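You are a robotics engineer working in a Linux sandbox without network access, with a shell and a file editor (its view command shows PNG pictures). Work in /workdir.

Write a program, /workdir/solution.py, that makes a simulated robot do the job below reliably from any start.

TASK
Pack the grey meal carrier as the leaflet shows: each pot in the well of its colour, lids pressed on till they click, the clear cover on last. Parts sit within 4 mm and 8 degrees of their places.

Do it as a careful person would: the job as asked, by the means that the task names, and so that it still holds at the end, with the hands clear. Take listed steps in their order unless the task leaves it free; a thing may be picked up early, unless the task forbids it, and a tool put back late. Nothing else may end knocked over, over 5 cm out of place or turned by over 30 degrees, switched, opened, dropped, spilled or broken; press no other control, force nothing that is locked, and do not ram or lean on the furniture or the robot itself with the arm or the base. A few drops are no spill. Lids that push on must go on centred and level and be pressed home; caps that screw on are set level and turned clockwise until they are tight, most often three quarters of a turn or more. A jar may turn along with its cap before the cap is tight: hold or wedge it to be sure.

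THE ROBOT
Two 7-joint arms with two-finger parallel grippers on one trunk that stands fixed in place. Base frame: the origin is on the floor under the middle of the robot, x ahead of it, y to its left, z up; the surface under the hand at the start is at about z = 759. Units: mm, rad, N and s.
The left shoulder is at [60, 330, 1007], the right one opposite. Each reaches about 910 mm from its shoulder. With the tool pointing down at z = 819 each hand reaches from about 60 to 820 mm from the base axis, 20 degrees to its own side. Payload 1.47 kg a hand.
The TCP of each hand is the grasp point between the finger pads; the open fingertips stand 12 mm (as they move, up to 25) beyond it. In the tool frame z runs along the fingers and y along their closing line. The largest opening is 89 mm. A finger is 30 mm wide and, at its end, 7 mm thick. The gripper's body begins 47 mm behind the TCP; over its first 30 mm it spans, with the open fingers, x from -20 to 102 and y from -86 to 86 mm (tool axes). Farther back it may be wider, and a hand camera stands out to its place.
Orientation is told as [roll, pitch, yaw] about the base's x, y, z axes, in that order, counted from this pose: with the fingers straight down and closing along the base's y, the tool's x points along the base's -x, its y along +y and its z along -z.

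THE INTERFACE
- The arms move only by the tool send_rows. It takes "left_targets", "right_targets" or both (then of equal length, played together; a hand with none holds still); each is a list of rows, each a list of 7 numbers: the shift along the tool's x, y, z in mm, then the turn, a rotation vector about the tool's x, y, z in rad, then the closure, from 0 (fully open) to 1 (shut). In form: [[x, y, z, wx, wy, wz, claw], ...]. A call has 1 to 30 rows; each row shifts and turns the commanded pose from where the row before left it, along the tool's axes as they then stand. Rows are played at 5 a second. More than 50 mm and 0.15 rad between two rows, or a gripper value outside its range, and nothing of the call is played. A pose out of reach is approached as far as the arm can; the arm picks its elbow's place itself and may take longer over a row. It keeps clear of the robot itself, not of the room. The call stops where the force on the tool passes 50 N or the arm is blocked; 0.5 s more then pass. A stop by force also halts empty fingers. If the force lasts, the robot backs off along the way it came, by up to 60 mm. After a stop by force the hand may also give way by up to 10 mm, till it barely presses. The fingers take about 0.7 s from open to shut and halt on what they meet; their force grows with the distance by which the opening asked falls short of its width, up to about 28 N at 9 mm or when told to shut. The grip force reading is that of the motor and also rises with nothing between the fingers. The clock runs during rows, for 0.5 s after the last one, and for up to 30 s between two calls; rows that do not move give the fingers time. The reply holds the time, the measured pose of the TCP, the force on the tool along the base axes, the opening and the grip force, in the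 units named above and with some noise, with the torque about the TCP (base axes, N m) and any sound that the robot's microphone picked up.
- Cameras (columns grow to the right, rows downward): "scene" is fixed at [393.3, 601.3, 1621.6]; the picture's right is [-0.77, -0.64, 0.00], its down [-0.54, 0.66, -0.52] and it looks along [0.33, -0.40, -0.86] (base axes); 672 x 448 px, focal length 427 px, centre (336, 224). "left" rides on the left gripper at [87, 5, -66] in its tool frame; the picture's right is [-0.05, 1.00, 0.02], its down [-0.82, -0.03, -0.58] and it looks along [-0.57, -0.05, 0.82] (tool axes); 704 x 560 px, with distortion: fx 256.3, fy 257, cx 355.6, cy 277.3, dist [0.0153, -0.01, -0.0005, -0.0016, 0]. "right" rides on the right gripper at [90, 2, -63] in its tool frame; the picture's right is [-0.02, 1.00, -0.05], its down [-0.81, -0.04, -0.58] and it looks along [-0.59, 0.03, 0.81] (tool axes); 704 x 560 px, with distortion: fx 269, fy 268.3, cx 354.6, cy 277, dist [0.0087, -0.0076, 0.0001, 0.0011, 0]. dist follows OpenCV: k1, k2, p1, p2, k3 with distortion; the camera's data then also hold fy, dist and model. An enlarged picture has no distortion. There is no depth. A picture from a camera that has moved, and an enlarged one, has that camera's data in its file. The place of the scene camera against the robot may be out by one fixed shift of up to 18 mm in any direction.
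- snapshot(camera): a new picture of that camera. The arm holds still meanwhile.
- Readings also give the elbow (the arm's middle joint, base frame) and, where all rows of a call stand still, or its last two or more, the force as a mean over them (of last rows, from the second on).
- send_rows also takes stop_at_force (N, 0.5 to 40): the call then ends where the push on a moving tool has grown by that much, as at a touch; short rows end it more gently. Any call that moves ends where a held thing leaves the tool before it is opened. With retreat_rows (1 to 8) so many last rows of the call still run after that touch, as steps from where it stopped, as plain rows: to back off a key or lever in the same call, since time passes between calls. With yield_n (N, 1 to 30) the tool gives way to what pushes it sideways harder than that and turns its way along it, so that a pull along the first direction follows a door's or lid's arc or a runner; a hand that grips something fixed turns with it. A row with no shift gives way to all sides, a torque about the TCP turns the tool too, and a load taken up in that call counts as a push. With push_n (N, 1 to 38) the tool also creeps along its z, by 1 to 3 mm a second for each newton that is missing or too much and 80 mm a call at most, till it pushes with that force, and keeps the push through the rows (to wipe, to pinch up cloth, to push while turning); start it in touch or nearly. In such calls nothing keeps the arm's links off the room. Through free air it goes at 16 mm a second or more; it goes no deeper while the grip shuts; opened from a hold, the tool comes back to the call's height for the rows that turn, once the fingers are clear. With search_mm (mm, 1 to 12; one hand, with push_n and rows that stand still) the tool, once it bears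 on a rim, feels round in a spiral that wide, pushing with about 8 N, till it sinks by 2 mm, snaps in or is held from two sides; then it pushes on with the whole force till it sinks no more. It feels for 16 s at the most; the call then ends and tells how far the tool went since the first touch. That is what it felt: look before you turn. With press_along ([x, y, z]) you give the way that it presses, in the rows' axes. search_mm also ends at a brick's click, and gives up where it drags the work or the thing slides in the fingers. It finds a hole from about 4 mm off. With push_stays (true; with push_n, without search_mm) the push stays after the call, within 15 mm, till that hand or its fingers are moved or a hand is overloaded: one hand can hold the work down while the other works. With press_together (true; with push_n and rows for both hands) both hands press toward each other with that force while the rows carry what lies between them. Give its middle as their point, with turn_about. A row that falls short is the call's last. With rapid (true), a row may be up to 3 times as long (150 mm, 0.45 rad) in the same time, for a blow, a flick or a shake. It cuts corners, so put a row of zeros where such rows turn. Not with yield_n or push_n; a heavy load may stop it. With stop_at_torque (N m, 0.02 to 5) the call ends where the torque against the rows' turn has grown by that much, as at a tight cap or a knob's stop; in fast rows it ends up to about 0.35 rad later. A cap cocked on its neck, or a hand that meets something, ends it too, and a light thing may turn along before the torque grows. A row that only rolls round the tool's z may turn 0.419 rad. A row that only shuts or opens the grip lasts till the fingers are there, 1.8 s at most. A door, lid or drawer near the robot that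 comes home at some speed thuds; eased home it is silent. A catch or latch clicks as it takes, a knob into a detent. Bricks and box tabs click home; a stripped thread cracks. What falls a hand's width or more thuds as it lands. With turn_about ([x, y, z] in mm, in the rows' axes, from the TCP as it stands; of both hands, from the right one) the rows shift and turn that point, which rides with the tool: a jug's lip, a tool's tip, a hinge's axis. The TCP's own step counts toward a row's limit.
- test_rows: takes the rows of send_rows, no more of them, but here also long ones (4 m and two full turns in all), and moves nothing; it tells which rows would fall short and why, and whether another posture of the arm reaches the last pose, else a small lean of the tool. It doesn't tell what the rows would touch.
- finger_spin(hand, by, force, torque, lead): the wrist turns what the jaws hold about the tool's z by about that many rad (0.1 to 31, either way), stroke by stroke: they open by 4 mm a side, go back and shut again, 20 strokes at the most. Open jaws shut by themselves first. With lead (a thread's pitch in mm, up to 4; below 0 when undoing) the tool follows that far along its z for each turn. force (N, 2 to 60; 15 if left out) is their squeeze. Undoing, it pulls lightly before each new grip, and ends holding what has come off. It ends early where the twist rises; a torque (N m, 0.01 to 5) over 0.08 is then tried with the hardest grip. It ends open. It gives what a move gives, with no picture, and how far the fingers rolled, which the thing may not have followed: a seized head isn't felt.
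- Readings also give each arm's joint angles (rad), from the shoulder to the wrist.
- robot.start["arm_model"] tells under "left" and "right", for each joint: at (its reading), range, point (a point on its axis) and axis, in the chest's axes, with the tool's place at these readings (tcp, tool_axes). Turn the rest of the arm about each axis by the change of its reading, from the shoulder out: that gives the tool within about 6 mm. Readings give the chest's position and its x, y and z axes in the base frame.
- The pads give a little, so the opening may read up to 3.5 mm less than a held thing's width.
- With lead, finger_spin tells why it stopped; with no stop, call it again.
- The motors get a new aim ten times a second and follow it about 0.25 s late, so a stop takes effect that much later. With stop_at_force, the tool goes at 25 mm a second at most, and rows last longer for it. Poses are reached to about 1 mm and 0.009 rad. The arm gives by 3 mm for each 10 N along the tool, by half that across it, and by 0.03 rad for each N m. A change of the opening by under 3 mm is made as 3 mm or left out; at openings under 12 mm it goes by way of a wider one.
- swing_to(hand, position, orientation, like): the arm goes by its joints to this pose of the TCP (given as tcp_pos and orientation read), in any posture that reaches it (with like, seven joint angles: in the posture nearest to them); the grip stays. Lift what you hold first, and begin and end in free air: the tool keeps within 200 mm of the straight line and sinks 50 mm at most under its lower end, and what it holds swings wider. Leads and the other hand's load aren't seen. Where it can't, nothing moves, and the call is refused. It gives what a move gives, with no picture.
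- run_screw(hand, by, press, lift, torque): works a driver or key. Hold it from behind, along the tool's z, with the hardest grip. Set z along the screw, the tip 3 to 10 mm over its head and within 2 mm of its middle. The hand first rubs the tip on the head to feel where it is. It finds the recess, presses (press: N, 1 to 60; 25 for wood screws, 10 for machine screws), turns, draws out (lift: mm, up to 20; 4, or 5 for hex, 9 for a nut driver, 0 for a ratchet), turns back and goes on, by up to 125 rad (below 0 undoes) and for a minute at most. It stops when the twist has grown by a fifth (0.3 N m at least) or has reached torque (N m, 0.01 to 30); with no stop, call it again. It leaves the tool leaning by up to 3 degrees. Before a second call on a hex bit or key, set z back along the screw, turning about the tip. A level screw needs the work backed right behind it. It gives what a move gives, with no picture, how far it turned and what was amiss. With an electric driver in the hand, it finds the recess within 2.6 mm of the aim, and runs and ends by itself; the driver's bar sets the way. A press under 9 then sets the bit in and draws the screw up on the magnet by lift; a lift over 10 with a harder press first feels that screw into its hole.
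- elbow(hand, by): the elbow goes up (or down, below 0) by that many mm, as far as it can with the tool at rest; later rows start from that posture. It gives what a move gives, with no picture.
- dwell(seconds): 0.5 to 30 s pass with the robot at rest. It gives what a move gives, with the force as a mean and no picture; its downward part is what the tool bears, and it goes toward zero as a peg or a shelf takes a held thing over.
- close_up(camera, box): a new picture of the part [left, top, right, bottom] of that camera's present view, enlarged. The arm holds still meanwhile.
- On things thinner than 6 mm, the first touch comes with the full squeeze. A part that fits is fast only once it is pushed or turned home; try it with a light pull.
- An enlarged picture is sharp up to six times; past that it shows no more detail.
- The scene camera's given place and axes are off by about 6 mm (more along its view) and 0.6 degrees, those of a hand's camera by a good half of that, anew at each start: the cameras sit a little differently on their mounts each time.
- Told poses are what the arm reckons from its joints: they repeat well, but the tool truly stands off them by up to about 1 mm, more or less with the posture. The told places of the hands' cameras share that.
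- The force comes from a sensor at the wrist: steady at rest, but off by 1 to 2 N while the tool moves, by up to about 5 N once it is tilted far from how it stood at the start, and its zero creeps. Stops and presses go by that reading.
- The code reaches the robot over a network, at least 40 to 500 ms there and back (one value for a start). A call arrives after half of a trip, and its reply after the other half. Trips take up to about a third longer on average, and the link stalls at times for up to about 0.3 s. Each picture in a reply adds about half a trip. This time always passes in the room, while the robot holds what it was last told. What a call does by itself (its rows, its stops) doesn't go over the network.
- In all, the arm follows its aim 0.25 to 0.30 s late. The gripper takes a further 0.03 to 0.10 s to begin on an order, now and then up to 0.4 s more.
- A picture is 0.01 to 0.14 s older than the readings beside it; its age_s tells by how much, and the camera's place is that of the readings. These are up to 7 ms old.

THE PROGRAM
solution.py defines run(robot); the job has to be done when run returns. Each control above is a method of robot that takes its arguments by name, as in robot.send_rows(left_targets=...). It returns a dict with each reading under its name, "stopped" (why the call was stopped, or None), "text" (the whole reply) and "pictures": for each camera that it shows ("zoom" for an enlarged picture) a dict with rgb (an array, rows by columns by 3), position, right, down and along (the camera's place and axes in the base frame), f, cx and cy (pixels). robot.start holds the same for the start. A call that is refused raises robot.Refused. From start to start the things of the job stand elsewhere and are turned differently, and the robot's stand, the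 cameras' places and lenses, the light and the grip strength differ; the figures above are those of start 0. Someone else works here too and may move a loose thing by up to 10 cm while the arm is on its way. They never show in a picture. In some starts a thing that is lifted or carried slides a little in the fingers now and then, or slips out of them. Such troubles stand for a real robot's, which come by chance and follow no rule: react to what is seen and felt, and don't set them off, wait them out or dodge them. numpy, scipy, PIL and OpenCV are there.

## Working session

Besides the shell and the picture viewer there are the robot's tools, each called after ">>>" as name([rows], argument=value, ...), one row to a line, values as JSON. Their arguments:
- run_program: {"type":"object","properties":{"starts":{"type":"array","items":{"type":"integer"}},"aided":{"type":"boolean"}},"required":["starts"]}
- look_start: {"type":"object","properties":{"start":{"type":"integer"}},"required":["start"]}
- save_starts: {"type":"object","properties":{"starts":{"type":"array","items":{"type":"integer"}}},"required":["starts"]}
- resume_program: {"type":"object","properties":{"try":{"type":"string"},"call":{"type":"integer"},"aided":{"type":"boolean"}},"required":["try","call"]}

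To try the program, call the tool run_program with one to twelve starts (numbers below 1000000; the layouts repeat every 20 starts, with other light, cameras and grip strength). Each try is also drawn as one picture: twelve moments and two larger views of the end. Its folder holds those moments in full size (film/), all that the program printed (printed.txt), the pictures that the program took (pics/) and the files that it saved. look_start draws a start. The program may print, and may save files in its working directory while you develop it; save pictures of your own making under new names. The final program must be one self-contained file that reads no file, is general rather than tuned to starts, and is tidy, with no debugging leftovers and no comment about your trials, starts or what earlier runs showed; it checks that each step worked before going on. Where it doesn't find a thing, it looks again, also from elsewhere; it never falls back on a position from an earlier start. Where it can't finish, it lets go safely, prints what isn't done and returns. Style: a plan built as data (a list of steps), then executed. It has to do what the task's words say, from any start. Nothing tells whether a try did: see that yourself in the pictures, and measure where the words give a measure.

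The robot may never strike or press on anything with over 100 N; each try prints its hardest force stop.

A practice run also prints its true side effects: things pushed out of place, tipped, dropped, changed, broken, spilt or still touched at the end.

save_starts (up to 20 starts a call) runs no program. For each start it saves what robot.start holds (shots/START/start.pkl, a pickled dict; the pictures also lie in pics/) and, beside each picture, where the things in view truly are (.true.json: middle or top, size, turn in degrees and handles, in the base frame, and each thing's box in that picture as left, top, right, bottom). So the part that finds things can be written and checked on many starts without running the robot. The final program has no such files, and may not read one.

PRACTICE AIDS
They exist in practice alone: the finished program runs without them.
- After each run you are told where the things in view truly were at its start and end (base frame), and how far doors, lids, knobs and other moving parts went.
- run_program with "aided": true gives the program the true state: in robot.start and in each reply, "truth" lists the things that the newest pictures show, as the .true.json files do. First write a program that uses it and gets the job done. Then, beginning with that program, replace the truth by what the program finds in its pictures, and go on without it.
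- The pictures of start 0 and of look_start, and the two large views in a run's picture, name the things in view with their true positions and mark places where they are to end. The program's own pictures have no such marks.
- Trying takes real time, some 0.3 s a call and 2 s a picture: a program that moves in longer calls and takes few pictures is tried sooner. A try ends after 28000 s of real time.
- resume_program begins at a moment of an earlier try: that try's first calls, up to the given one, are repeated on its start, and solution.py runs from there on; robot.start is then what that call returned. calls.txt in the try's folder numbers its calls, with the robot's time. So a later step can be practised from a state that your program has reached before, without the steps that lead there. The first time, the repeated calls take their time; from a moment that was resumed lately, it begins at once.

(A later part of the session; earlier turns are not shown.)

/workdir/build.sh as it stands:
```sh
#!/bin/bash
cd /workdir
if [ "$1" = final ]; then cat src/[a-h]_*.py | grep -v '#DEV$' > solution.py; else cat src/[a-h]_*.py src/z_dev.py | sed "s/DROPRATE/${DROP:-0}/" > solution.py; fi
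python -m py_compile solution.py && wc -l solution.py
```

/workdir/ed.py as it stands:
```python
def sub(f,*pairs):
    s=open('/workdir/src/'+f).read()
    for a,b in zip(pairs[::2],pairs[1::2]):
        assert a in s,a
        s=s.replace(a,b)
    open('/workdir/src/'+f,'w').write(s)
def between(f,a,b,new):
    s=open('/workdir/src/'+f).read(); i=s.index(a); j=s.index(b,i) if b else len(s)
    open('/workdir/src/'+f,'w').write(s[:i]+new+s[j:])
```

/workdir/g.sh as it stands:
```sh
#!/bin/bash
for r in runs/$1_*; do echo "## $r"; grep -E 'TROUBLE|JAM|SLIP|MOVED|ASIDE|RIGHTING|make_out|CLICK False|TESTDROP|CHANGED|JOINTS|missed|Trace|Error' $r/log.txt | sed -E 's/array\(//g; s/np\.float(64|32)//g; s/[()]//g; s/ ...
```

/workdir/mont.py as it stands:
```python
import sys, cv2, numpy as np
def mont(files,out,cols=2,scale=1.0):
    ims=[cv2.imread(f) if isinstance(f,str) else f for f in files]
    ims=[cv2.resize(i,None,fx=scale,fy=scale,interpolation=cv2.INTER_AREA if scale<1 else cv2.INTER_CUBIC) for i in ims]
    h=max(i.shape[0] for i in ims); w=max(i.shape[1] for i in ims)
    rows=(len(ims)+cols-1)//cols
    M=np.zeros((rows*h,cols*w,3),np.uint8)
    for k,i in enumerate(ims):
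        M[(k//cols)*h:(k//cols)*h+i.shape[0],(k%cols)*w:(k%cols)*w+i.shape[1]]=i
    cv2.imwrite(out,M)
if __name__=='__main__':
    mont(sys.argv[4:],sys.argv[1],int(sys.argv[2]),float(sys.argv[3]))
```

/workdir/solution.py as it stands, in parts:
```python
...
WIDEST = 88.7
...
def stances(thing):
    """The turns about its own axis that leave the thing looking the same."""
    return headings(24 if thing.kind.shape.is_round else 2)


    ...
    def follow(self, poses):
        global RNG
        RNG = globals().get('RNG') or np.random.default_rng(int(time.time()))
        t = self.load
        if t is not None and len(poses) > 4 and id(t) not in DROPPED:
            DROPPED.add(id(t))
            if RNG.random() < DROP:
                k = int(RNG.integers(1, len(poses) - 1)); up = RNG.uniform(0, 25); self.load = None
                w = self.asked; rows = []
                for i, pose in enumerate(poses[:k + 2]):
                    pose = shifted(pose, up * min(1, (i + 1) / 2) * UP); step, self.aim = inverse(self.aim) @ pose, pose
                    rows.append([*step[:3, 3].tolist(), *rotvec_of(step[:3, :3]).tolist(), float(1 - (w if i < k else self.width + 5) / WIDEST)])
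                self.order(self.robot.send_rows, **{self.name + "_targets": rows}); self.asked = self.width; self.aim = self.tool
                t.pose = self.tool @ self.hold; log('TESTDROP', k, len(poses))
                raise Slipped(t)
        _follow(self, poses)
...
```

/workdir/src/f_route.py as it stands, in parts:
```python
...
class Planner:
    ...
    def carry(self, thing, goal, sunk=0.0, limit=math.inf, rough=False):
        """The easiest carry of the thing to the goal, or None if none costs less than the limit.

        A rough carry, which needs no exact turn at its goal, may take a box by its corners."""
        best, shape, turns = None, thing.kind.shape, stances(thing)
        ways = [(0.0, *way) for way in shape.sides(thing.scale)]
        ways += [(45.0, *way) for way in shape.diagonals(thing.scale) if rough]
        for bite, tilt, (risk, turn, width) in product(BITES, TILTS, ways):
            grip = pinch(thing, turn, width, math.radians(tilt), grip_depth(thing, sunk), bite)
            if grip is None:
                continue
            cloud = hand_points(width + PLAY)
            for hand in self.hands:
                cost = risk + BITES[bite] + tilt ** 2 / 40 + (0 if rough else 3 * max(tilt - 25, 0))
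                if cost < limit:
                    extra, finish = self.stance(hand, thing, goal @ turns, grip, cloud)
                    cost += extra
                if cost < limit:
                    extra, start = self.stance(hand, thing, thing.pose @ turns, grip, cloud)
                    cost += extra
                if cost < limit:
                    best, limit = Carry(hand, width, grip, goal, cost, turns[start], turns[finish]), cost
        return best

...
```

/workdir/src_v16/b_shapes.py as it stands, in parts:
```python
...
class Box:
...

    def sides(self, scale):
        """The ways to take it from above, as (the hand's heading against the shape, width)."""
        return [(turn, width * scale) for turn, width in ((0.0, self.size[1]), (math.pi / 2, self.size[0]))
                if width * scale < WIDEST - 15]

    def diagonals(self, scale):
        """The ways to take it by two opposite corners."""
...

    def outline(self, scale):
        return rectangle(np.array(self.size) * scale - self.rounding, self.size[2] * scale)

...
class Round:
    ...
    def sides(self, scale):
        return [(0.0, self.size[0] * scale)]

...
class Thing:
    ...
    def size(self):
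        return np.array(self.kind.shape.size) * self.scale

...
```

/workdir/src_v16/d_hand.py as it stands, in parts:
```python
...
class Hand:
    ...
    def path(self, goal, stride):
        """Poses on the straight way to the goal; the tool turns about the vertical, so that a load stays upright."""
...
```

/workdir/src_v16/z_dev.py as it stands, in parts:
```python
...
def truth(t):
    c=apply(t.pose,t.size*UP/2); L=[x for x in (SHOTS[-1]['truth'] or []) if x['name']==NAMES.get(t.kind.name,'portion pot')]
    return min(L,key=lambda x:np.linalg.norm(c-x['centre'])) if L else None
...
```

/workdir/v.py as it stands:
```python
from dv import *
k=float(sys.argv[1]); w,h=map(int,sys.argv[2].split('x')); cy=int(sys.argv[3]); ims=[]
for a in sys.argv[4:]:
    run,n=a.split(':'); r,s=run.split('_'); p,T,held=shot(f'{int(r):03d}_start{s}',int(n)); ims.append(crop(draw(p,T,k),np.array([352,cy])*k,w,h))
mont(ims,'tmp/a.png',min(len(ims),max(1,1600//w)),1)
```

```bash
cd /workdir && for r in 8 10 12; do echo "## $r"; awk '/=====/{t=$0} /^route/{ro=$0} /hold /{h=$0} /^carrier/{c=$0} /^seat/{s=$0; if(j){print h; print c; print s; j=0; p=1} else p=0} /^felt/{print} /^JAM/{if(!p){print t; print ro; print h; print c; print s}; print; j=1}' runs/016_start$r/log.txt | cut -c1-150; done; grep -h "^seat" runs/016*/log.txt | awk '{print $2}' | sort -n | tr '\n' ' '
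```

```text
## 8
===== cover onto the carrier
route cover [('left', 0, 8)] [array([667., 273.])]
#211 hold 1.00 46.60 CHANGED [-0.0 -2.7 -4.6] -1.38 <0.1 0.7 5.5 y-0.4 t0> <0.0 -1.1 1.0 y-0.4 t0>
carrier 0.66 54.41 [-0.3 0.0 -0.0] -0.28 <0.4 0.8 0.3 y0.3 t0>
seat 6.88 [-0.8 0.6 6.9] [-0.9 -0.3 -2.6]
JAM
#216 hold 0.99 47.03  [-0.1 -0.0 -0.3] -0.27 <-0.5 -0.7 1.4 y0.4 t1> <-0.6 -0.6 1.1 y0.4 t1>
carrier 0.72 60.99 [-0.0 0.4 0.0] 0.05 <0.4 1.2 0.3 y0.4 t0>
seat 0.87 [0.6 0.4 0.9] [-0.8 -0.6 -1.8]
## 10
===== juice into the carrier
route juice [('left', 5, 17)] [array([708., 113.])]
#201 hold 1.00 40.39  [0.6 0.1 0.4] -0.43 <1.3 -0.6 -0.2 y-0.7 t0> <1.6 -0.5 0.3 y-0.7 t0>
carrier 0.89 67.97 [0.2 1.1 0.1] 0.07 <0.1 0.9 -1.1 y0.3 t0>
seat 24.92 [0.7 -0.7 24.9] [0.3 -0.5 -0.6]
JAM
#205 hold 1.00 40.40  [0.6 0.1 0.5] -0.45 <1.0 -0.5 -0.4 y-0.7 t0> <1.4 -0.5 0.0 y-0.7 t0>
carrier 0.89 63.72 [-0.3 -0.1 0.0] 0.03 <-0.3 0.8 -1.1 y0.4 t0>
seat 24.89 [0.0 0.5 24.9] [-0.2 -0.4 0.0]
felt 0.69 [0.4 -3.7 0.7] [-0.1 -0.2 0.0]
===== oatcakes into the carrier
route oatcakes [('left', 0, 8)] [array([641., 115.])]
#222 hold 0.99 44.57  [0.7 -0.1 0.6] -0.44 <0.4 -0.2 0.2 y0.3 t0> <0.9 -0.3 0.8 y0.3 t0>
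carrier 0.90 53.13 [0.5 0.9 0.1] 0.07 <0.8 1.0 -1.0 y0.3 t0>
seat 25.03 [0.4 0.5 25.0] [0.1 0.2 0.4]
JAM
#226 hold 0.99 44.56  [0.6 -0.1 0.6] -0.42 <0.5 -0.1 0.2 y0.3 t0> <1.0 -0.1 0.8 y0.3 t0>
carrier 0.84 48.83 [-0.3 -0.3 0.0] 0.07 <0.6 0.7 -1.0 y0.4 t0>
seat 0.59 [0.4 -0.0 0.6] [-0.5 0.2 0.1]
## 12
===== juice into the carrier
route juice [('left', 10, 14)] [array([734.,  73.])]
#227 hold 1.00 39.29  [0.5 -0.0 0.4] -0.39 <0.2 -0.5 0.6 y-0.1 t0> <0.5 -0.5 0.9 y-0.1 t0>
carrier 0.93 77.44 [0.2 1.3 0.2] 0.13 <0.0 0.3 0.7 y0.1 t0>
seat 25.12 [-0.1 0.0 25.1] [0.4 -0.4 0.4]
JAM
#231 hold 1.00 39.29  [0.5 -0.0 0.4] -0.40 <-0.4 -0.8 0.1 y-0.1 t0> <-0.1 -0.8 0.5 y-0.1 t0>
carrier 0.88 88.01 [-0.1 -0.7 -0.0] 0.01 <-0.0 -0.5 0.7 y0.1 t0>
seat -0.35 [-0.1 -0.3 -0.3] [0.1 -0.3 0.7]
-0.92 -0.87 -0.81 -0.80 -0.76 -0.69 -0.69 -0.65 -0.63 -0.58 -0.53 -0.43 -0.40 -0.37 -0.35 -0.35 -0.34 -0.33 -0.33 -0.28 -0.27 -0.26 -0.25 -0.24 -0.23 -0.21 -0.21 -0.19 -0.17 -0.16 -0.16 -0.14 -0.14 -0.14 -0.13 -0.13 -0.12 -0.12 -0.10 -0.08 -0.08 -0.04 -0.04 -0.03 -0.02 -0.00 0.00 0.01 0.01 0.01 0.06 0.12 0.15 0.15 0.17 0.17 0.31 0.32 0.34 0.39 0.42 0.47 0.48 0.55 0.59 0.60 0.62 0.71 0.73 0.73 0.87 1.07 6.88 24.89 24.92 25.03 25.12 
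```

```bash
cd /workdir && export OMP_NUM_THREADS=1 && python - <<'E'
from ed import *
between('b_shapes.py','''    def sides(self, scale):
        """The ways''','    def outline','''    def ways(self, scale, rough):
        """The ways to take it from above, as (cost, the hand's heading against the shape, width).

        Only a rough carry may take it by two opposite corners."""
        x, y = np.array(self.size[:2]) * scale
        ways = [(0.0, 0.0, y), (0.0, math.pi / 2, x)]
        ways += [(45.0, sign * math.atan2(x, y), math.hypot(x, y)) for sign in (1, -1) if rough]
        return [way for way in ways if way[2] < WIDEST - 15]

''')
sub('b_shapes.py','''    def sides(self, scale):
        return [(0.0, self.size[0] * scale)]

    def diagonals(self, scale):
        return []
''','''    def ways(self, scale, rough):
        return [(0.0, 0.0, self.size[0] * scale)]
''','''    def sides(self, scale):
        return self.HANDLE.sides(scale)[:1]
''','''    def ways(self, scale, rough):
        return [(0.0, 0.0, self.HANDLE.size[1] * scale), (60.0, math.pi / 2, self.HANDLE.size[0] * scale)]
''')
sub('f_route.py','''        best, shape, turns = None, thing.kind.shape, stances(thing)
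        ways = [(0.0, *way) for way in shape.sides(thing.scale)]
        ways += [(45.0, *way) for way in shape.diagonals(thing.scale) if rough]
''','''        best, turns, ways = None, stances(thing), thing.kind.shape.ways(thing.scale, rough)
''','''        A rough carry, which needs no exact turn at its goal, may take a box by its corners."""''','''        A rough carry needs no exact pose at its goal."""')
E
python t24.py 25 3; ./build.sh; sed -i 's/return \[(0.0, 0.0, self.HANDLE.size\[1\] \* scale)/return [(200.0, 0.0, self.HANDLE.size[1] * scale)/' solution.py; rm -rf runs/014_*/pics
```

```text
0 blu:r35(74) gre:r50(90)+l5(2)  4s || 1 blu:r40(68)+l0(6) jui:r60(180)+l20(21)  11s || 2 oat:r45(72)+l10(4)  6s || 3  2s || 4  1s || 5 oat:l50(85)+l0(5)  8s || 6 red:r55(102)+l15(15)  4s || 7 blu:r45(72)+l0(12)  6s || 8 jui:r55(98)+l5(7)  9s || 9  2s || 10 red:r50(105)+l15(16)  6s || 11 gre:r55(121)+l15(11) RIGHT(None) cov:NONE[754. 415.]  4s || 12 yel:r45(73)+l0(1)  3s || 13 RIGHT(74) RIGHT(None) cov:NONE[740. 410.]  102s || 14 yel:r30(71)  5s || 15 oat:r45(69)+l5(3)  7s || 16 oat:r45(110)+l0(2) RIGHT(None) cov:NONE[760. 446.]  10s || 17  5s || 18 oat:r50(89)+r10(5)  8s || 19 lid:r35(71)+l20(16)  7s
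1886 solution.py  File "<stdin>", line 29
    ''','''        A rough carry, which needs no exact turn at its goal, may take a box by its corners."""''','''        A rough carry needs no exact pose at its goal."""')
                                                                                                              ^
SyntaxError: unterminated triple-quoted string literal (detected at line 29)
```

>>> run_program(starts=[21,33,38,31], aided=true)

```text
start 21: the program ran to its end; ended at 505 s after 268 calls; force stops 0; side effects: none; picture: runs/017_start21/film.png
truly, at the start (base frame, mm): meal carrier middle [713.0, 114.0, 776.0], turned -96.0 degrees; portion pot middle [526.0, 12.0, 785.0], turned -91.0 degrees; portion pot middle [534.0, 86.0, 785.0], turned -107.0 degrees; portion pot middle [694.0, -148.0, 785.0], turned -91.0 degrees; portion pot middle [692.0, -256.0, 785.0], turned -94.0 degrees; cold pack middle [585.0, 197.0, 788.0], turned 3.0 degrees; apple juice brick middle [913.0, -164.0, 790.0], turned 58.0 degrees; oatcake packet middle [863.0, -104.0, 783.0], turned -137.0 degrees; carrier cover middle [699.0, 380.0, 795.0], turned -10.0 degrees; portion lid middle [573.0, -74.0, 762.0], turned -65.0 degrees; portion lid middle [547.0, -229.0, 762.0], turned -119.0 degrees; portion lid middle [664.0, -83.0, 762.0], turned -76.0 degrees; portion lid middle [625.0, -208.0, 762.0], turned -110.0 degrees
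truly, at the end (base frame, mm): meal carrier middle [714.0, 114.0, 776.0], turned -96.0 degrees; portion pot middle [764.0, 208.0, 797.0], turned -40.0 degrees; portion pot middle [756.0, 128.0, 797.0], turned -127.0 degrees; portion pot middle [685.0, 215.0, 797.0], turned -112.0 degrees; portion pot middle [677.0, 135.0, 797.0], turned -46.0 degrees; cold pack middle [709.0, 67.0, 800.0], turned 84.0 degrees; apple juice brick middle [739.0, 8.0, 802.0], turned 84.0 degrees; oatcake packet middle [668.0, 15.0, 795.0], turned -96.0 degrees; carrier cover middle [714.0, 113.0, 825.0], turned -96.0 degrees; portion lid middle [756.0, 128.0, 823.0], turned -26.0 degrees; portion lid middle [764.0, 208.0, 823.0], turned -109.0 degrees; portion lid middle [685.0, 215.0, 823.0], turned 11.0 degrees; portion lid middle [677.0, 135.0, 823.0], turned -69.0 degrees

start 33: the program ran to its end; ended at 506 s after 276 calls; force stops 0; side effects: none; picture: runs/017_start33/film.png
truly, at the start (base frame, mm): meal carrier middle [732.0, 134.0, 786.0], turned -98.0 degrees; portion pot middle [809.0, -91.0, 795.0], turned -85.0 degrees; portion pot middle [932.0, -210.0, 795.0], turned -107.0 degrees; portion pot middle [688.0, -209.0, 795.0], turned -112.0 degrees; portion pot middle [551.0, 15.0, 795.0], turned -91.0 degrees; cold pack middle [603.0, 220.0, 798.0], turned -7.0 degrees; apple juice brick middle [593.0, 94.0, 799.0], turned -16.0 degrees; oatcake packet middle [747.0, -60.0, 793.0], turned -119.0 degrees; carrier cover middle [715.0, 410.0, 804.0], turned 9.0 degrees; portion lid middle [588.0, -96.0, 773.0], turned -74.0 degrees; portion lid middle [554.0, -184.0, 773.0], turned -98.0 degrees; portion lid middle [668.0, -118.0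, 773.0], turned -59.0 degrees; portion lid middle [633.0, -166.0, 773.0], turned -97.0 degrees
truly, at the end (base frame, mm): meal carrier middle [734.0, 133.0, 786.0], turned -98.0 degrees; portion pot middle [784.0, 219.0, 806.0], turned -18.0 degrees; portion pot middle [774.0, 144.0, 806.0], turned -101.0 degrees; portion pot middle [711.0, 229.0, 806.0], turned -109.0 degrees; portion pot middle [699.0, 155.0, 806.0], turned -130.0 degrees; cold pack middle [728.0, 91.0, 809.0], turned 82.0 degrees; apple juice brick middle [753.0, 33.0, 811.0], turned 82.0 degrees; oatcake packet middle [687.0, 43.0, 804.0], turned -99.0 degrees; carrier cover middle [734.0, 134.0, 832.0], turned -98.0 degrees; portion lid middle [711.0, 229.0, 830.0], turned -85.0 degrees; portion lid middle [699.0, 155.0, 830.0], turned -31.0 degrees; portion lid middle [774.0, 144.0, 830.0], turned -41.0 degrees; portion lid middle [784.0, 219.0, 830.0], turned -18.0 degrees

start 38: the program ran to its end; ended at 474 s after 265 calls; force stops 0; side effects: none; picture: runs/017_start38/film.png
truly, at the start (base frame, mm): meal carrier middle [711.0, 112.0, 785.0], turned -94.0 degrees; portion pot middle [537.0, 19.0, 794.0], turned -109.0 degrees; portion pot middle [743.0, -122.0, 794.0], turned -53.0 degrees; portion pot middle [864.0, -246.0, 794.0], turned -93.0 degrees; portion pot middle [688.0, -227.0, 794.0], turned -61.0 degrees; cold pack middle [591.0, 189.0, 797.0], turned 6.0 degrees; apple juice brick middle [556.0, 103.0, 798.0], turned 9.0 degrees; oatcake packet middle [871.0, -124.0, 792.0], turned 147.0 degrees; carrier cover middle [704.0, 435.0, 803.0], turned -11.0 degrees; portion lid middle [578.0, -73.0, 772.0], turned -91.0 degrees; portion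 lid middle [565.0, -218.0, 772.0], turned -102.0 degrees; portion lid middle [664.0, -86.0, 772.0], turned -92.0 degrees; portion lid middle [639.0, -178.0, 772.0], turned -86.0 degrees
truly, at the end (base frame, mm): meal carrier middle [712.0, 112.0, 785.0], turned -94.0 degrees; portion pot middle [758.0, 205.0, 805.0], turned -68.0 degrees; portion pot middle [752.0, 128.0, 805.0], turned -41.0 degrees; portion pot middle [679.0, 210.0, 805.0], turned -67.0 degrees; portion pot middle [675.0, 133.0, 805.0], turned -19.0 degrees; cold pack middle [708.0, 68.0, 808.0], turned 86.0 degrees; apple juice brick middle [741.0, 12.0, 810.0], turned 86.0 degrees; oatcake packet middle [671.0, 15.0, 803.0], turned 87.0 degrees; carrier cover middle [711.0, 114.0, 832.0], turned -94.0 degrees; portion lid middle [675.0, 133.0, 831.0], turned -50.0 degrees; portion lid middle [758.0, 205.0, 831.0], turned -60.0 degrees; portion lid middle [679.0, 210.0, 831.0], turned -95.0 degrees; portion lid middle [752.0, 128.0, 831.0], turned -14.0 degrees

start 31: the program ran to its end; ended at 506 s after 249 calls; force stops 0; side effects: none; picture: runs/017_start31/film.png
truly, at the start (base frame, mm): meal carrier middle [716.0, 124.0, 787.0], turned -97.0 degrees; portion pot middle [911.0, -159.0, 796.0], turned -113.0 degrees; portion pot middle [724.0, -187.0, 796.0], turned -116.0 degrees; portion pot middle [708.0, -97.0, 796.0], turned -107.0 degrees; portion pot middle [806.0, -65.0, 796.0], turned -89.0 degrees; cold pack middle [587.0, 235.0, 798.0], turned -17.0 degrees; apple juice brick middle [581.0, 83.0, 800.0], turned -12.0 degrees; oatcake packet middle [527.0, 27.0, 794.0], turned 6.0 degrees; carrier cover middle [729.0, 415.0, 805.0],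 turned -10.0 degrees; portion lid middle [558.0, -85.0, 774.0], turned -105.0 degrees; portion lid middle [545.0, -235.0, 774.0], turned -138.0 degrees; portion lid middle [636.0, -76.0, 774.0], turned -82.0 degrees; portion lid middle [620.0, -171.0, 774.0], turned -79.0 degrees
truly, at the end (base frame, mm): meal carrier middle [716.0, 124.0, 787.0], turned -97.0 degrees; portion pot middle [767.0, 211.0, 807.0], turned -150.0 degrees; portion pot middle [757.0, 136.0, 807.0], turned -122.0 degrees; portion pot middle [690.0, 221.0, 807.0], turned -83.0 degrees; portion pot middle [680.0, 145.0, 807.0], turned -21.0 degrees; cold pack middle [711.0, 79.0, 810.0], turned -97.0 degrees; apple juice brick middle [738.0, 21.0, 812.0], turned 83.0 degrees; oatcake packet middle [670.0, 29.0, 805.0], turned 83.0 degrees; carrier cover middle [716.0, 123.0, 834.0], turned -97.0 degrees; portion lid middle [757.0, 136.0, 832.0], turned -82.0 degrees; portion lid middle [690.0, 221.0, 832.0], turned -100.0 degrees; portion lid middle [767.0, 211.0, 832.0], turned -15.0 degrees; portion lid middle [680.0, 145.0, 832.0], turned 4.0 degrees
```

```bash
cd /workdir && export OMP_NUM_THREADS=1 && ./g.sh 017; grep -h "route cover" runs/017*/log.txt | cut -c1-60; grep -n "def ways\|def sides" src/b_shapes.py; python - <<'E'
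from ed import *
between('b_shapes.py','''    def sides(self, scale):
        """The ways''','    def outline','''    def ways(self, scale, rough):
        """The ways to take it from above, as (cost, the hand's heading against the shape, width).

        Only a rough carry may take it by two opposite corners."""
        x, y = np.array(self.size[:2]) * scale
        ways = [(0.0, 0.0, y), (0.0, math.pi / 2, x)]
        ways += [(45.0, sign * math.atan2(x, y), math.hypot(x, y)) for sign in (1, -1) if rough]
        return [way for way in ways if way[2] < WIDEST - 15]

''')
sub('b_shapes.py','''    def sides(self, scale):
        return [(0.0, self.size[0] * scale)]

    def diagonals(self, scale):
        return []
''','''    def ways(self, scale, rough):
        return [(0.0, 0.0, self.size[0] * scale)]
''','''    def sides(self, scale):
        return self.HANDLE.sides(scale)[:1]
''','''    def ways(self, scale, rough):
        return [(0.0, 0.0, self.HANDLE.size[1] * scale), (60.0, math.pi / 2, self.HANDLE.size[0] * scale)]
''')
sub('f_route.py','''        best, shape, turns = None, thing.kind.shape, stances(thing)
        ways = [(0.0, *way) for way in shape.sides(thing.scale)]
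        ways += [(45.0, *way) for way in shape.diagonals(thing.scale) if rough]
''','''        best, turns, ways = None, stances(thing), thing.kind.shape.ways(thing.scale, rough)
''','A rough carry, which needs no exact turn at its goal, may take a box by its corners.','A rough carry needs no exact pose at its goal.')
E
grep -n "def ways\|def sides" src/b_shapes.py; python t24.py 25 3
```

```text
## runs/017_start21
#58 hold 0.94 52.26 CHANGED [-0.2 0.3 -0.4] 1.59 <0.3 -0.0 -0.1 t0> <0.6 -0.3 -0.5 t0>
#73 hold 0.88 41.74 CHANGED [-1.7 -1.9 -3.1] 1.13 <0.7 -0.3 1.0 t1> <-0.6 -1.7 -2.2 t1>
missed 59.95 47.50 0.40
TROUBLE the fingers missed the lid
#149 make_out lid [9.2 9.2 9.2] [551.7 -154.5 762.0] -0.31 1 <-0.3 -0.5 -0.0 t0>
JOINTS [0.8 1.1 0.8 2.4 0.6 1.3 1.8] [2.5 1.3 2.4 2.4 0.8 1.1 1.1]
## runs/017_start31
JOINTS [0.8 1.1 1.0 2.4 0.7 1.4 1.8] [0.8 1.4 0.9 2.4 1.3 1.1 1.8]
## runs/017_start33
#30 hold 0.87 45.06 CHANGED [0.6 -0.0 1.0] -0.22 <0.4 -0.3 1.1 y-0.2 t0> <0.9 -0.4 2.1 y-0.2 t0>
#254 hold 1.00 38.91 CHANGED [0.8 -0.1 0.7] -0.69 <-0.1 -0.6 0.2 y-0.1 t1> <0.4 -0.7 0.9 y-0.1 t1>
JOINTS [0.7 1.1 0.8 2.4 0.5 1.5 1.8] [2.2 1.5 2.2 2.4 2.7 1.2 2.1]
## runs/017_start38
#118 hold 1.00 58.44 CHANGED [-0.6 0.7 -1.3] 1.72 <-0.4 0.3 -0.4 t0> <-0.5 0.4 -1.7 t0>
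JOINTS [0.6 1.1 0.8 2.4 0.5 1.3 1.8] [0.9 1.4 0.9 2.4 0.9 1.2 1.1]
route cover [('left', 10, 12)] [array([714., 115.])]
route cover [('left', 10, 13)] [array([716., 124.])]
route cover [('left', 15, 28)] [array([735., 134.])]
route cover [('left', 10, 11)] [array([712., 113.])]
57:    def sides(self, scale):
109:    def sides(self, scale):
188:    def sides(self, scale):
57:    def ways(self, scale, rough):
107:    def ways(self, scale, rough):
183:    def ways(self, scale, rough):
0 blu:r35(74) gre:r50(90)+l5(2)  3s || 1 blu:r40(68)+l0(6) jui:r60(180)+l20(21)  10s || 2 oat:r45(72)+l10(4)  6s || 3  2s || 4  1s || 5 oat:l50(85)+l0(5)  8s || 6 red:r55(102)+l15(15)  4s || 7 blu:r45(72)+l0(12)  5s || 8 jui:r55(98)+l5(7)  8s || 9  2s || 10 red:r50(105)+l15(16)  6s || 11 gre:r55(121)+l15(11) cov:l15(74)  3s || 12 yel:r45(73)+l0(1)  3s || 13 RIGHT(74) cov:l10(76)  92s || 14 yel:r30(71)  4s || 15 oat:r45(69)+l5(3)  6s || 16 oat:r45(110)+l0(2) cov:l15(77)  9s || 17  5s || 18 oat:r50(89)+r10(5)  8s || 19 lid:r35(71)+l20(16)  7s
```

```bash
cd /workdir && DROP=0.35 ./build.sh; sed -i 's/return \[(0.0, 0.0, self.HANDLE.size\[1\] \* scale)/return [(200.0, 0.0, self.HANDLE.size[1] * scale)/; s/if RNG.random() < DROP:/if t.kind in PACKETS:/' solution.py; grep -n "(200.0, 0.0\|if t.kind in PACKETS" solution.py
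```

```text
1879 solution.py
326:        return [(200.0, 0.0, self.HANDLE.size[1] * scale), (60.0, math.pi / 2, self.HANDLE.size[0] * scale)]
1869:            if t.kind in PACKETS:
```

>>> run_program(starts=[36,20,28,23], aided=true)

```text
start 36: the program ran to its end; ended at 526 s after 295 calls; force stops 0; side effects: none; picture: runs/018_start36/film.png
truly, at the start (base frame, mm): meal carrier middle [723.0, 148.0, 779.0], turned -107.0 degrees; portion pot middle [736.0, -93.0, 788.0], turned -110.0 degrees; portion pot middle [823.0, -48.0, 788.0], turned -100.0 degrees; portion pot middle [545.0, 115.0, 788.0], turned -84.0 degrees; portion pot middle [540.0, 34.0, 788.0], turned -85.0 degrees; cold pack middle [572.0, 237.0, 791.0], turned -2.0 degrees; apple juice brick middle [878.0, -161.0, 793.0], turned -85.0 degrees; oatcake packet middle [703.0, -188.0, 786.0], turned 54.0 degrees; carrier cover middle [735.0, 446.0, 798.0], turned -9.0 degrees; portion lid middle [541.0, -66.0, 766.0], turned -63.0 degrees; portion lid middle [532.0, -155.0, 766.0], turned -67.0 degrees; portion lid middle [634.0, -73.0, 766.0], turned -80.0 degrees; portion lid middle [614.0, -145.0, 766.0], turned -64.0 degrees
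truly, at the end (base frame, mm): meal carrier middle [724.0, 148.0, 779.0], turned -107.0 degrees; portion pot middle [788.0, 228.0, 800.0], turned -82.0 degrees; portion pot middle [767.0, 153.0, 800.0], turned -103.0 degrees; portion pot middle [715.0, 250.0, 800.0], turned -26.0 degrees; portion pot middle [693.0, 177.0, 800.0], turned 47.0 degrees; cold pack middle [712.0, 105.0, 802.0], turned 73.0 degrees; apple juice brick middle [730.0, 43.0, 804.0], turned -107.0 degrees; oatcake packet middle [663.0, 62.0, 798.0], turned 73.0 degrees; carrier cover middle [725.0, 149.0, 827.0], turned -107.0 degrees; portion lid middle [715.0, 250.0, 825.0], turned 16.0 degrees; portion lid middle [693.0, 177.0, 825.0], turned -38.0 degrees; portion lid middle [767.0, 153.0, 825.0], turned -23.0 degrees; portion lid middle [788.0, 228.0, 825.0], turned -12.0 degrees

start 20: the program ran to its end; ended at 526 s after 298 calls; force stops 0; side effects: none; picture: runs/018_start20/film.png
truly, at the start (base frame, mm): meal carrier middle [675.0, 195.0, 778.0], turned -95.0 degrees; portion pot middle [520.0, 53.0, 787.0], turned -73.0 degrees; portion pot middle [852.0, -131.0, 787.0], turned -115.0 degrees; portion pot middle [855.0, -14.0, 787.0], turned -73.0 degrees; portion pot middle [714.0, -42.0, 787.0], turned -102.0 degrees; cold pack middle [546.0, 278.0, 790.0], turned -5.0 degrees; apple juice brick middle [537.0, 156.0, 792.0], turned 19.0 degrees; oatcake packet middle [711.0, -140.0, 785.0], turned -134.0 degrees; carrier cover middle [654.0, 478.0, 796.0], turned -10.0 degrees; portion lid middle [551.0, -64.0, 764.0], turned -103.0 degrees; portion lid middle [519.0, -152.0, 764.0], turned -74.0 degrees; portion lid middle [662.0, 6.0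, 764.0], turned -93.0 degrees; portion lid middle [621.0, -141.0, 764.0], turned -97.0 degrees
truly, at the end (base frame, mm): meal carrier middle [675.0, 196.0, 778.0], turned -95.0 degrees; portion pot middle [723.0, 288.0, 798.0], turned -49.0 degrees; portion pot middle [717.0, 211.0, 798.0], turned -107.0 degrees; portion pot middle [645.0, 297.0, 798.0], turned 28.0 degrees; portion pot middle [637.0, 217.0, 798.0], turned -138.0 degrees; cold pack middle [671.0, 150.0, 801.0], turned 85.0 degrees; apple juice brick middle [703.0, 90.0, 803.0], turned -95.0 degrees; oatcake packet middle [631.0, 97.0, 796.0], turned -95.0 degrees; carrier cover middle [675.0, 195.0, 826.0], turned -95.0 degrees; portion lid middle [637.0, 217.0, 825.0], turned -62.0 degrees; portion lid middle [723.0, 288.0, 825.0], turned -37.0 degrees; portion lid middle [645.0, 297.0, 825.0], turned -26.0 degrees; portion lid middle [717.0, 211.0, 825.0], turned -105.0 degrees

start 28: the program ran to its end; ended at 640 s after 319 calls; force stops 0; side effects: none; picture: runs/018_start28/film.png
truly, at the start (base frame, mm): meal carrier middle [665.0, 272.0, 774.0], turned -88.0 degrees; portion pot middle [711.0, -100.0, 782.0], turned -68.0 degrees; portion pot middle [720.0, 29.0, 782.0], turned -73.0 degrees; portion pot middle [518.0, 183.0, 782.0], turned -75.0 degrees; portion pot middle [528.0, 107.0, 782.0], turned -90.0 degrees; cold pack middle [537.0, 330.0, 785.0], turned 8.0 degrees; apple juice brick middle [870.0, -41.0, 787.0], turned 98.0 degrees; oatcake packet middle [842.0, 103.0, 781.0], turned 72.0 degrees; carrier cover middle [593.0, 552.0, 792.0], turned 12.0 degrees; portion lid middle [575.0, 29.0, 761.0], turned -75.0 degrees; portion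 lid middle [536.0, -87.0, 761.0], turned -83.0 degrees; portion lid middle [650.0, 25.0, 761.0], turned -83.0 degrees; portion lid middle [643.0, -53.0, 761.0], turned -92.0 degrees
truly, at the end (base frame, mm): meal carrier middle [666.0, 272.0, 774.0], turned -88.0 degrees; portion pot middle [702.0, 368.0, 794.0], turned -36.0 degrees; portion pot middle [704.0, 292.0, 794.0], turned -85.0 degrees; portion pot middle [625.0, 365.0, 794.0], turned -27.0 degrees; portion pot middle [628.0, 287.0, 794.0], turned -118.0 degrees; cold pack middle [669.0, 228.0, 797.0], turned 92.0 degrees; apple juice brick middle [707.0, 175.0, 799.0], turned 92.0 degrees; oatcake packet middle [636.0, 172.0, 792.0], turned -87.0 degrees; carrier cover middle [667.0, 273.0, 821.0], turned -88.0 degrees; portion lid middle [628.0, 287.0, 819.0], turned -87.0 degrees; portion lid middle [625.0, 365.0, 819.0], turned -34.0 degrees; portion lid middle [704.0, 292.0, 819.0], turned -98.0 degrees; portion lid middle [702.0, 368.0, 819.0], turned -30.0 degrees

start 23: the program ran to its end; ended at 749 s after 364 calls; force stops 0; side effects: none; picture: runs/018_start23/film.png
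truly, at the start (base frame, mm): meal carrier middle [694.0, 196.0, 782.0], turned -91.0 degrees; portion pot middle [717.0, -51.0, 790.0], turned -92.0 degrees; portion pot middle [835.0, -141.0, 790.0], turned -117.0 degrees; portion pot middle [837.0, -49.0, 790.0], turned -104.0 degrees; portion pot middle [684.0, -146.0, 790.0], turned -104.0 degrees; cold pack middle [526.0, 262.0, 793.0], turned 28.0 degrees; apple juice brick middle [562.0, 138.0, 795.0], turned -16.0 degrees; oatcake packet middle [505.0, 56.0, 788.0], turned 14.0 degrees; carrier cover middle [658.0, 471.0, 800.0], turned -8.0 degrees; portion lid middle [553.0, -9.0, 768.0], turned -94.0 degrees; portion lid middle [526.0, -106.0, 768.0], turned -100.0 degrees; portion lid middle [634.0, -40.0, 768.0], turned -98.0 degrees; portion lid middle [622.0, -116.0, 768.0], turned -83.0 degrees
truly, at the end (base frame, mm): meal carrier middle [695.0, 196.0, 782.0], turned -92.0 degrees; portion pot middle [736.0, 290.0, 802.0], turned -64.0 degrees; portion pot middle [734.0, 211.0, 802.0], turned -105.0 degrees; portion pot middle [660.0, 291.0, 802.0], turned -92.0 degrees; portion pot middle [657.0, 214.0, 802.0], turned -120.0 degrees; cold pack middle [694.0, 152.0, 805.0], turned 89.0 degrees; apple juice brick middle [728.0, 96.0, 807.0], turned -91.0 degrees; oatcake packet middle [659.0, 98.0, 800.0], turned 89.0 degrees; carrier cover middle [696.0, 197.0, 829.0], turned -92.0 degrees; portion lid middle [736.0, 290.0, 827.0], turned -64.0 degrees; portion lid middle [657.0, 214.0, 827.0], turned -102.0 degrees; portion lid middle [660.0, 291.0, 827.0], turned -114.0 degrees; portion lid middle [734.0, 211.0, 827.0], turned 20.0 degrees
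```

```bash
cd /workdir && ./g.sh 018 | grep -v "^SLIP\|JOINTS\|TESTDROP"; for r in runs/018*; do awk '/===== cover/{p=1} p' $r/log.txt | grep -E "route|grip|hold|^seat|inspect" | cut -c1-130; done
```

```text
## runs/018_start20
TROUBLE the cold pack slipped
#36 make_out cold pack [10.0 10.0 10.0] [623.8 194.8 826.9] 38.44 0 <-0.2 -1.2 -0.1 y0.3 t0>
#88 hold 0.90 36.35 CHANGED [-0.0 -0.3 0.8] 1.02 <-1.7 -0.4 -1.9 t0> <-1.3 -0.3 -1.1 t0>
TROUBLE the juice slipped
#236 make_out juice [10.0 10.0 10.0] [673.1 97.1 828.6] 37.45 0 <-0.9 -1.9 -0.4 y-0.1 t0>
TROUBLE the oatcakes slipped
#266 make_out oatcakes [9.5 9.5 9.4] [689.7 -77.0 784.6] -0.05 1 <-0.3 -1.0 -0.4 y-0.2 t0>
## runs/018_start23
TROUBLE the cold pack slipped
#36 make_out cold pack [9.0 8.9 8.9] [585.0 204.2 820.1] 2.36 151 <-1.0 0.2 1.1 y-0.3 t29>
RIGHTING 'left', 21.248471645299322, 109.78703, [-0.03, -0.12, -0.99], [ 0.87, 0. , -0.5 ], [0., 1., 0.]
#44 hold 0.82 54.42 CHANGED [0.0 -0.4 1.0] -0.72 <-1.6 1.0 0.3 y-0.2 t90> <-1.6 0.5 1.7 y-0.3 t90>
#57 make_out cold pack [9.4 9.4 9.4] [525.6 244.4 823.6] 1.12 90 <-0.4 -0.6 -0.4 y-0.0 t90>
RIGHTING 'left', 21.248471645299322, 53.618294, [ 0.86, 0. , -0.5 ], [-0.5 , 0. , -0.87], [0., 0., 1.]
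#78 make_out cold pack [9.6 9.6 9.5] [524.7 245.0 793.5] 1.40 0 <-0.3 0.0 0.5 y-0.6 t0>
#87 hold 1.00 44.34 CHANGED [0.2 0.1 1.4] 0.49 <-0.6 -1.0 -1.1 y-0.7 t0> <-0.1 -0.9 0.3 y-0.7 t0>
TROUBLE the fingers met something on their way down to the blue pot
#104 make_out blue pot [7.8 7.8 3.3] [646.9 -182.4 789.0] -0.89 1 <-1.1 -0.4 -1.0 t0>
#110 make_out blue pot [8.5 8.5 8.5] [647.4 -182.7 789.2] -0.60 0 <-0.6 -0.7 -0.8 t0>
#120 hold 0.91 40.28 CHANGED [-0.4 0.9 -1.1] 0.42 <-1.2 -1.3 -0.1 t0> <-1.5 -0.6 -1.2 t0>
#179 hold 0.70 35.96 CHANGED [0.3 0.3 -4.7] 0.22 <-1.3 0.4 -1.5 t0> <-0.9 0.8 -6.2 t0>
#194 hold 0.91 56.44 CHANGED [-0.3 0.1 -1.1] -0.27 <-0.8 -0.8 -0.2 t1> <-1.2 -0.6 -1.4 t1>
TROUBLE the juice slipped
#301 make_out juice [9.6 9.6 9.6] [563.8 138.4 795.5] 0.80 0 <-1.2 -0.6 0.5 y0.4 t0>
JAM
TROUBLE the oatcakes slipped
#334 make_out oatcakes [9.1 9.0 9.0] [634.3 89.5 824.8] 36.79 1 <-0.7 -0.5 -0.2 y-0.6 t0>
## runs/018_start28
TROUBLE the cold pack slipped
#36 make_out cold pack [9.8 9.8 9.8] [616.5 266.3 822.7] 37.44 0 <0.5 0.3 0.7 y-0.3 t0>
TROUBLE the juice slipped
#195 make_out juice [9.8 9.8 9.8] [665.5 16.8 788.0] 1.02 0 <-0.5 -0.2 1.0 y-0.5 t0>
#204 hold 0.90 41.50 CHANGED [0.1 -0.9 0.9] -0.69 <-0.4 0.5 0.0 y-0.4 t0> <-0.4 0.0 1.0 y-0.4 t0>
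TROUBLE the oatcakes slipped
#224 make_out oatcakes [6.4 4.4 4.4] [753.0 85.6 790.2] 7.17 85 <-4.0 5.6 21.2 y-14.7 t90>
#230 make_out oatcakes [6.2 5.6 5.5] [751.5 83.3 790.7] 2.56 104 <-5.5 3.3 21.7 y-11.0 t90>
RIGHTING 'right', 27.01786538050063, 56.134987, [ 0.84, -0.23, -0.49], [-0.71, 0. , -0.71], [0., 0., 1.]
missed 27.02 20.80 0.10
TROUBLE the fingers missed the oatcakes
#246 make_out oatcakes [9.4 9.4 5.4] [779.5 89.5 769.4] -0.02 90 <-0.5 -0.5 0.4 y-67.7 t90>
RIGHTING 'right', 50.17603570664403, 108.37314, [ 0.63, -0.01, -0.78], [ 0.61, 0. , -0.79], [1., 0., 0.]
#255 hold 0.99 37.13 CHANGED [-0.1 -0.1 -1.5] 0.38 <-0.2 -1.8 0.1 y53.4 t90> <-0.3 -1.9 -1.4 y-2.9 t90>
#268 make_out oatcakes [9.0 8.9 8.9] [525.5 96.1 770.1] 0.06 90 <0.5 -0.9 1.1 y-79.5 t90>
RIGHTING 'left', 50.17603570664403, 56.73465, [-0.49, 0.05, -0.87], [ 0.87, 0. , -0.5 ], [0., 0., 1.]
#287 make_out oatcakes [8.1 8.1 8.1] [600.8 35.3 780.8] 0.24 1 <-0.2 0.3 -0.2 y0.5 t0>
#296 hold 0.99 45.32 CHANGED [1.0 -0.0 0.9] -0.63 <-0.6 0.1 -0.0 y0.2 t0> <0.2 0.1 0.9 y0.2 t0>
## runs/018_start36
TROUBLE the cold pack slipped
#36 make_out cold pack [9.4 9.4 9.4] [657.2 157.4 827.9] 36.98 1 <0.2 0.4 -0.1 y-0.1 t0>
MOVED blue pot 0.12 79.34 <0.7 -0.0 -0.4 t0>
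TROUBLE the juice slipped
#214 make_out juice [9.8 9.8 9.8] [691.1 -57.5 792.9] 0.72 0 <-0.9 -0.5 -0.1 y0.2 t0>
TROUBLE the oatcakes slipped
#245 make_out oatcakes [9.8 9.8 9.8] [687.6 -94.8 785.7] -0.34 91 <-0.4 0.2 -0.3 y0.4 t0>
RIGHTING 'right', 50.464908295075176, 80.73238, [ 0. , -0.01, -1. ], [-0., 0., -1.], [0., 1., 0.]
#265 make_out oatcakes [9.1 9.1 9.1] [554.4 81.6 785.9] 0.19 0 <0.4 -0.4 -0.1 y-0.2 t0>
route cover [('left', 0, 65)] [array([674., 194.])]
#288 grip 79.70 27.70 0.97 34.83 [-0.2 -1.0 0.0] <0.5 -2.2 -0.8 y-0.3 t0>
#291 hold 0.97 34.83  [0.0 -0.0 0.0] -0.00 <-1.5 -1.6 -1.5 y-0.0 t0> <-1.5 -1.7 -1.5 y-0.0 t0>
seat -0.79 [0.1 -0.1 -0.8] [-0.9 0.3 -2.0]
inspect 1.00 73.22 [0.5 0.3 -0.5] [-0.0 -0.0 -0.0] <-0.5 -1.3 -0.6 y-0.3 t0>
route cover [('left', 0, 66)] [array([694., 195.])]
#354 grip 77.10 28.20 1.00 34.20 [-0.0 -0.3 0.1] <-0.1 -2.1 -1.3 y-0.3 t0>
#357 hold 0.80 34.20  [0.0 0.0 -0.1] -0.01 <-2.1 -1.0 -0.9 y-0.3 t0> <-2.0 -1.0 -1.0 y-0.3 t0>
seat -0.85 [1.0 -0.5 -0.8] [-0.3 0.4 -1.7]
inspect 1.00 72.33 [-0.6 1.6 -0.3] [0.0 0.0 -0.1] <-0.9 -1.1 -0.8 y0.2 t0>
route cover [('left', 0, 68)] [array([666., 273.])]
#309 grip 77.10 27.00 1.00 33.86 [-0.0 0.1 0.0] <-0.0 -1.3 -0.3 y-0.2 t0>
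#312 hold 1.00 33.85  [0.2 -0.0 0.1] -0.09 <-1.6 0.2 -0.2 y-0.2 t0> <-1.4 0.2 -0.1 y-0.2 t0>
seat -0.11 [-0.2 -0.1 -0.1] [-0.2 0.2 -2.1]
inspect 1.00 72.89 [-0.2 1.1 -0.1] [-0.0 -0.0 -0.2] <-0.4 -0.1 -0.2 y-0.1 t0>
route cover [('left', 5, 67)] [array([724., 150.])]
#285 grip 77.50 27.60 1.00 34.57 [-0.1 -0.5 -0.0] <0.2 -0.4 -1.1 y0.2 t0>
#288 hold 1.00 34.57  [-0.1 -0.0 -0.0] 0.02 <-1.2 0.4 -0.5 y-0.1 t0> <-1.3 0.4 -0.5 y-0.1 t0>
seat -0.31 [0.8 -0.3 -0.3] [-0.2 0.4 -2.0]
inspect 1.00 74.42 [-0.7 1.5 -0.4] [-0.0 -0.0 0.1] <0.1 0.0 -0.8 y0.5 t0>
```

```bash
cd /workdir && export OMP_NUM_THREADS=1 && cp -r src src_v18 && python v.py 1.5 520x400 230 18_28:226 18_28:228 18_28:230 18_36:241 18_36:243 18_36:245
```

```text
(no output)
```

View /workdir/tmp/a.png

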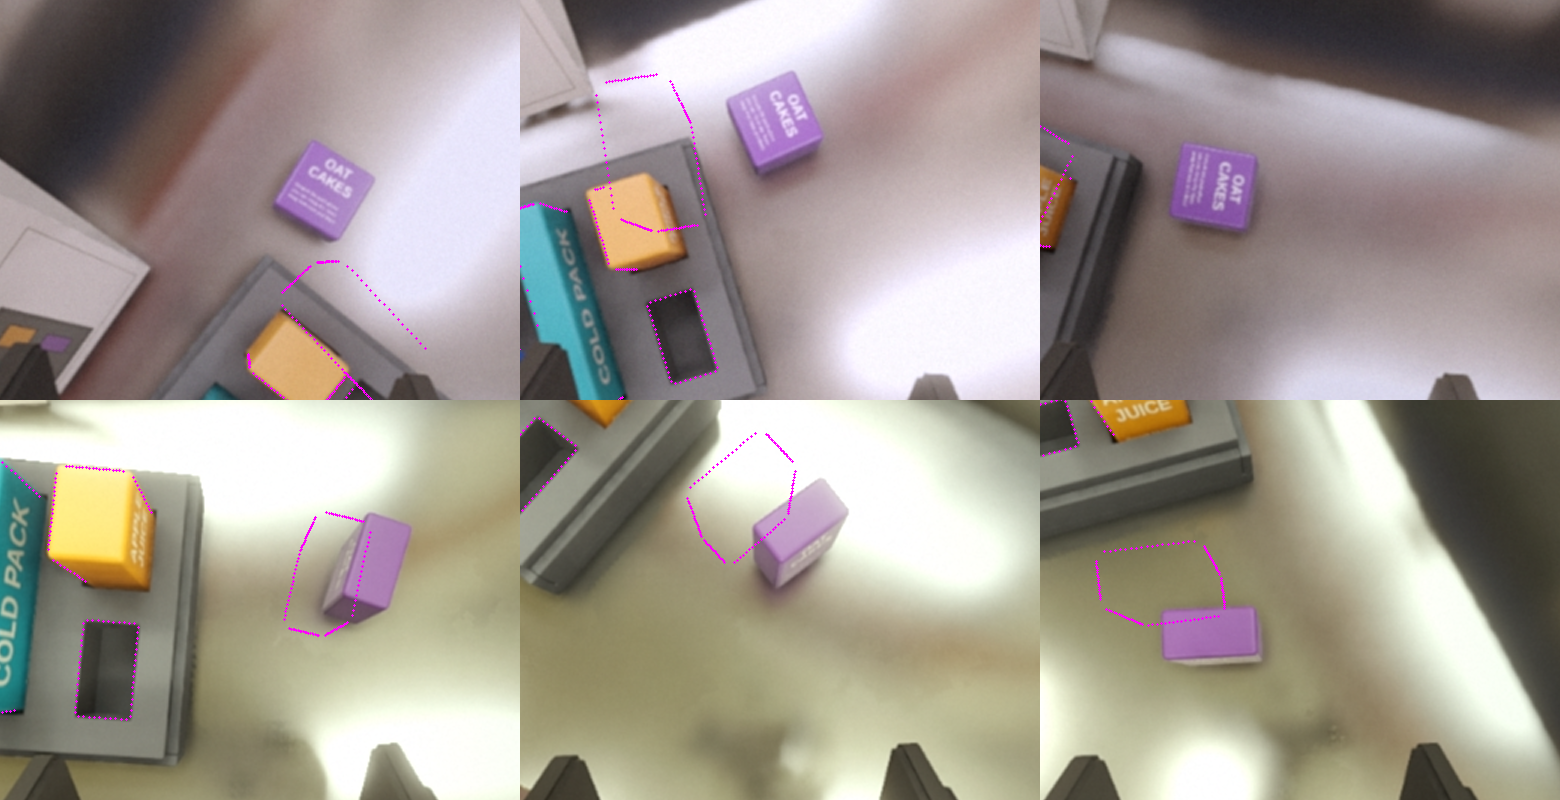

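```bash
cd /workdir && export OMP_NUM_THREADS=1 && cat > t25.py <<'E'
from t12 import *
for i in range(20):
    tr=truth(i); L=[t for t in tr if t['name']=='leaflet'][0]; c=[t for t in tr if t['name']=='meal carrier'][0]
    if i==0: print(L)
    print(i,L['centre'],L['size'],L['yaw'],L['tilt'],L['foot_top_z'],'rel',np.array(L['centre'][:2])-c['centre'][:2])
E
python t25.py; python - <<'E'
import sys; sys.path.insert(0,'/workdir')
import cv2
from mont import mont
mont([cv2.imread(f'/workdir/shots/{i}/pics/000_scene.png') for i in (8,2,13,17)],'/workdir/tmp/a.png',2,1)
E
```

```text
Traceback (most recent call last):
  File "/workdir/t25.py", line 3, in <module>
    tr=truth(i); L=[t for t in tr if t['name']=='leaflet'][0]; c=[t for t in tr if t['name']=='meal carrier'][0]
                   ~~~~~~~~~~~~~~~~~~~~~~~~~~~~~~~~~~~~~~~^^^
IndexError: list index out of range
```

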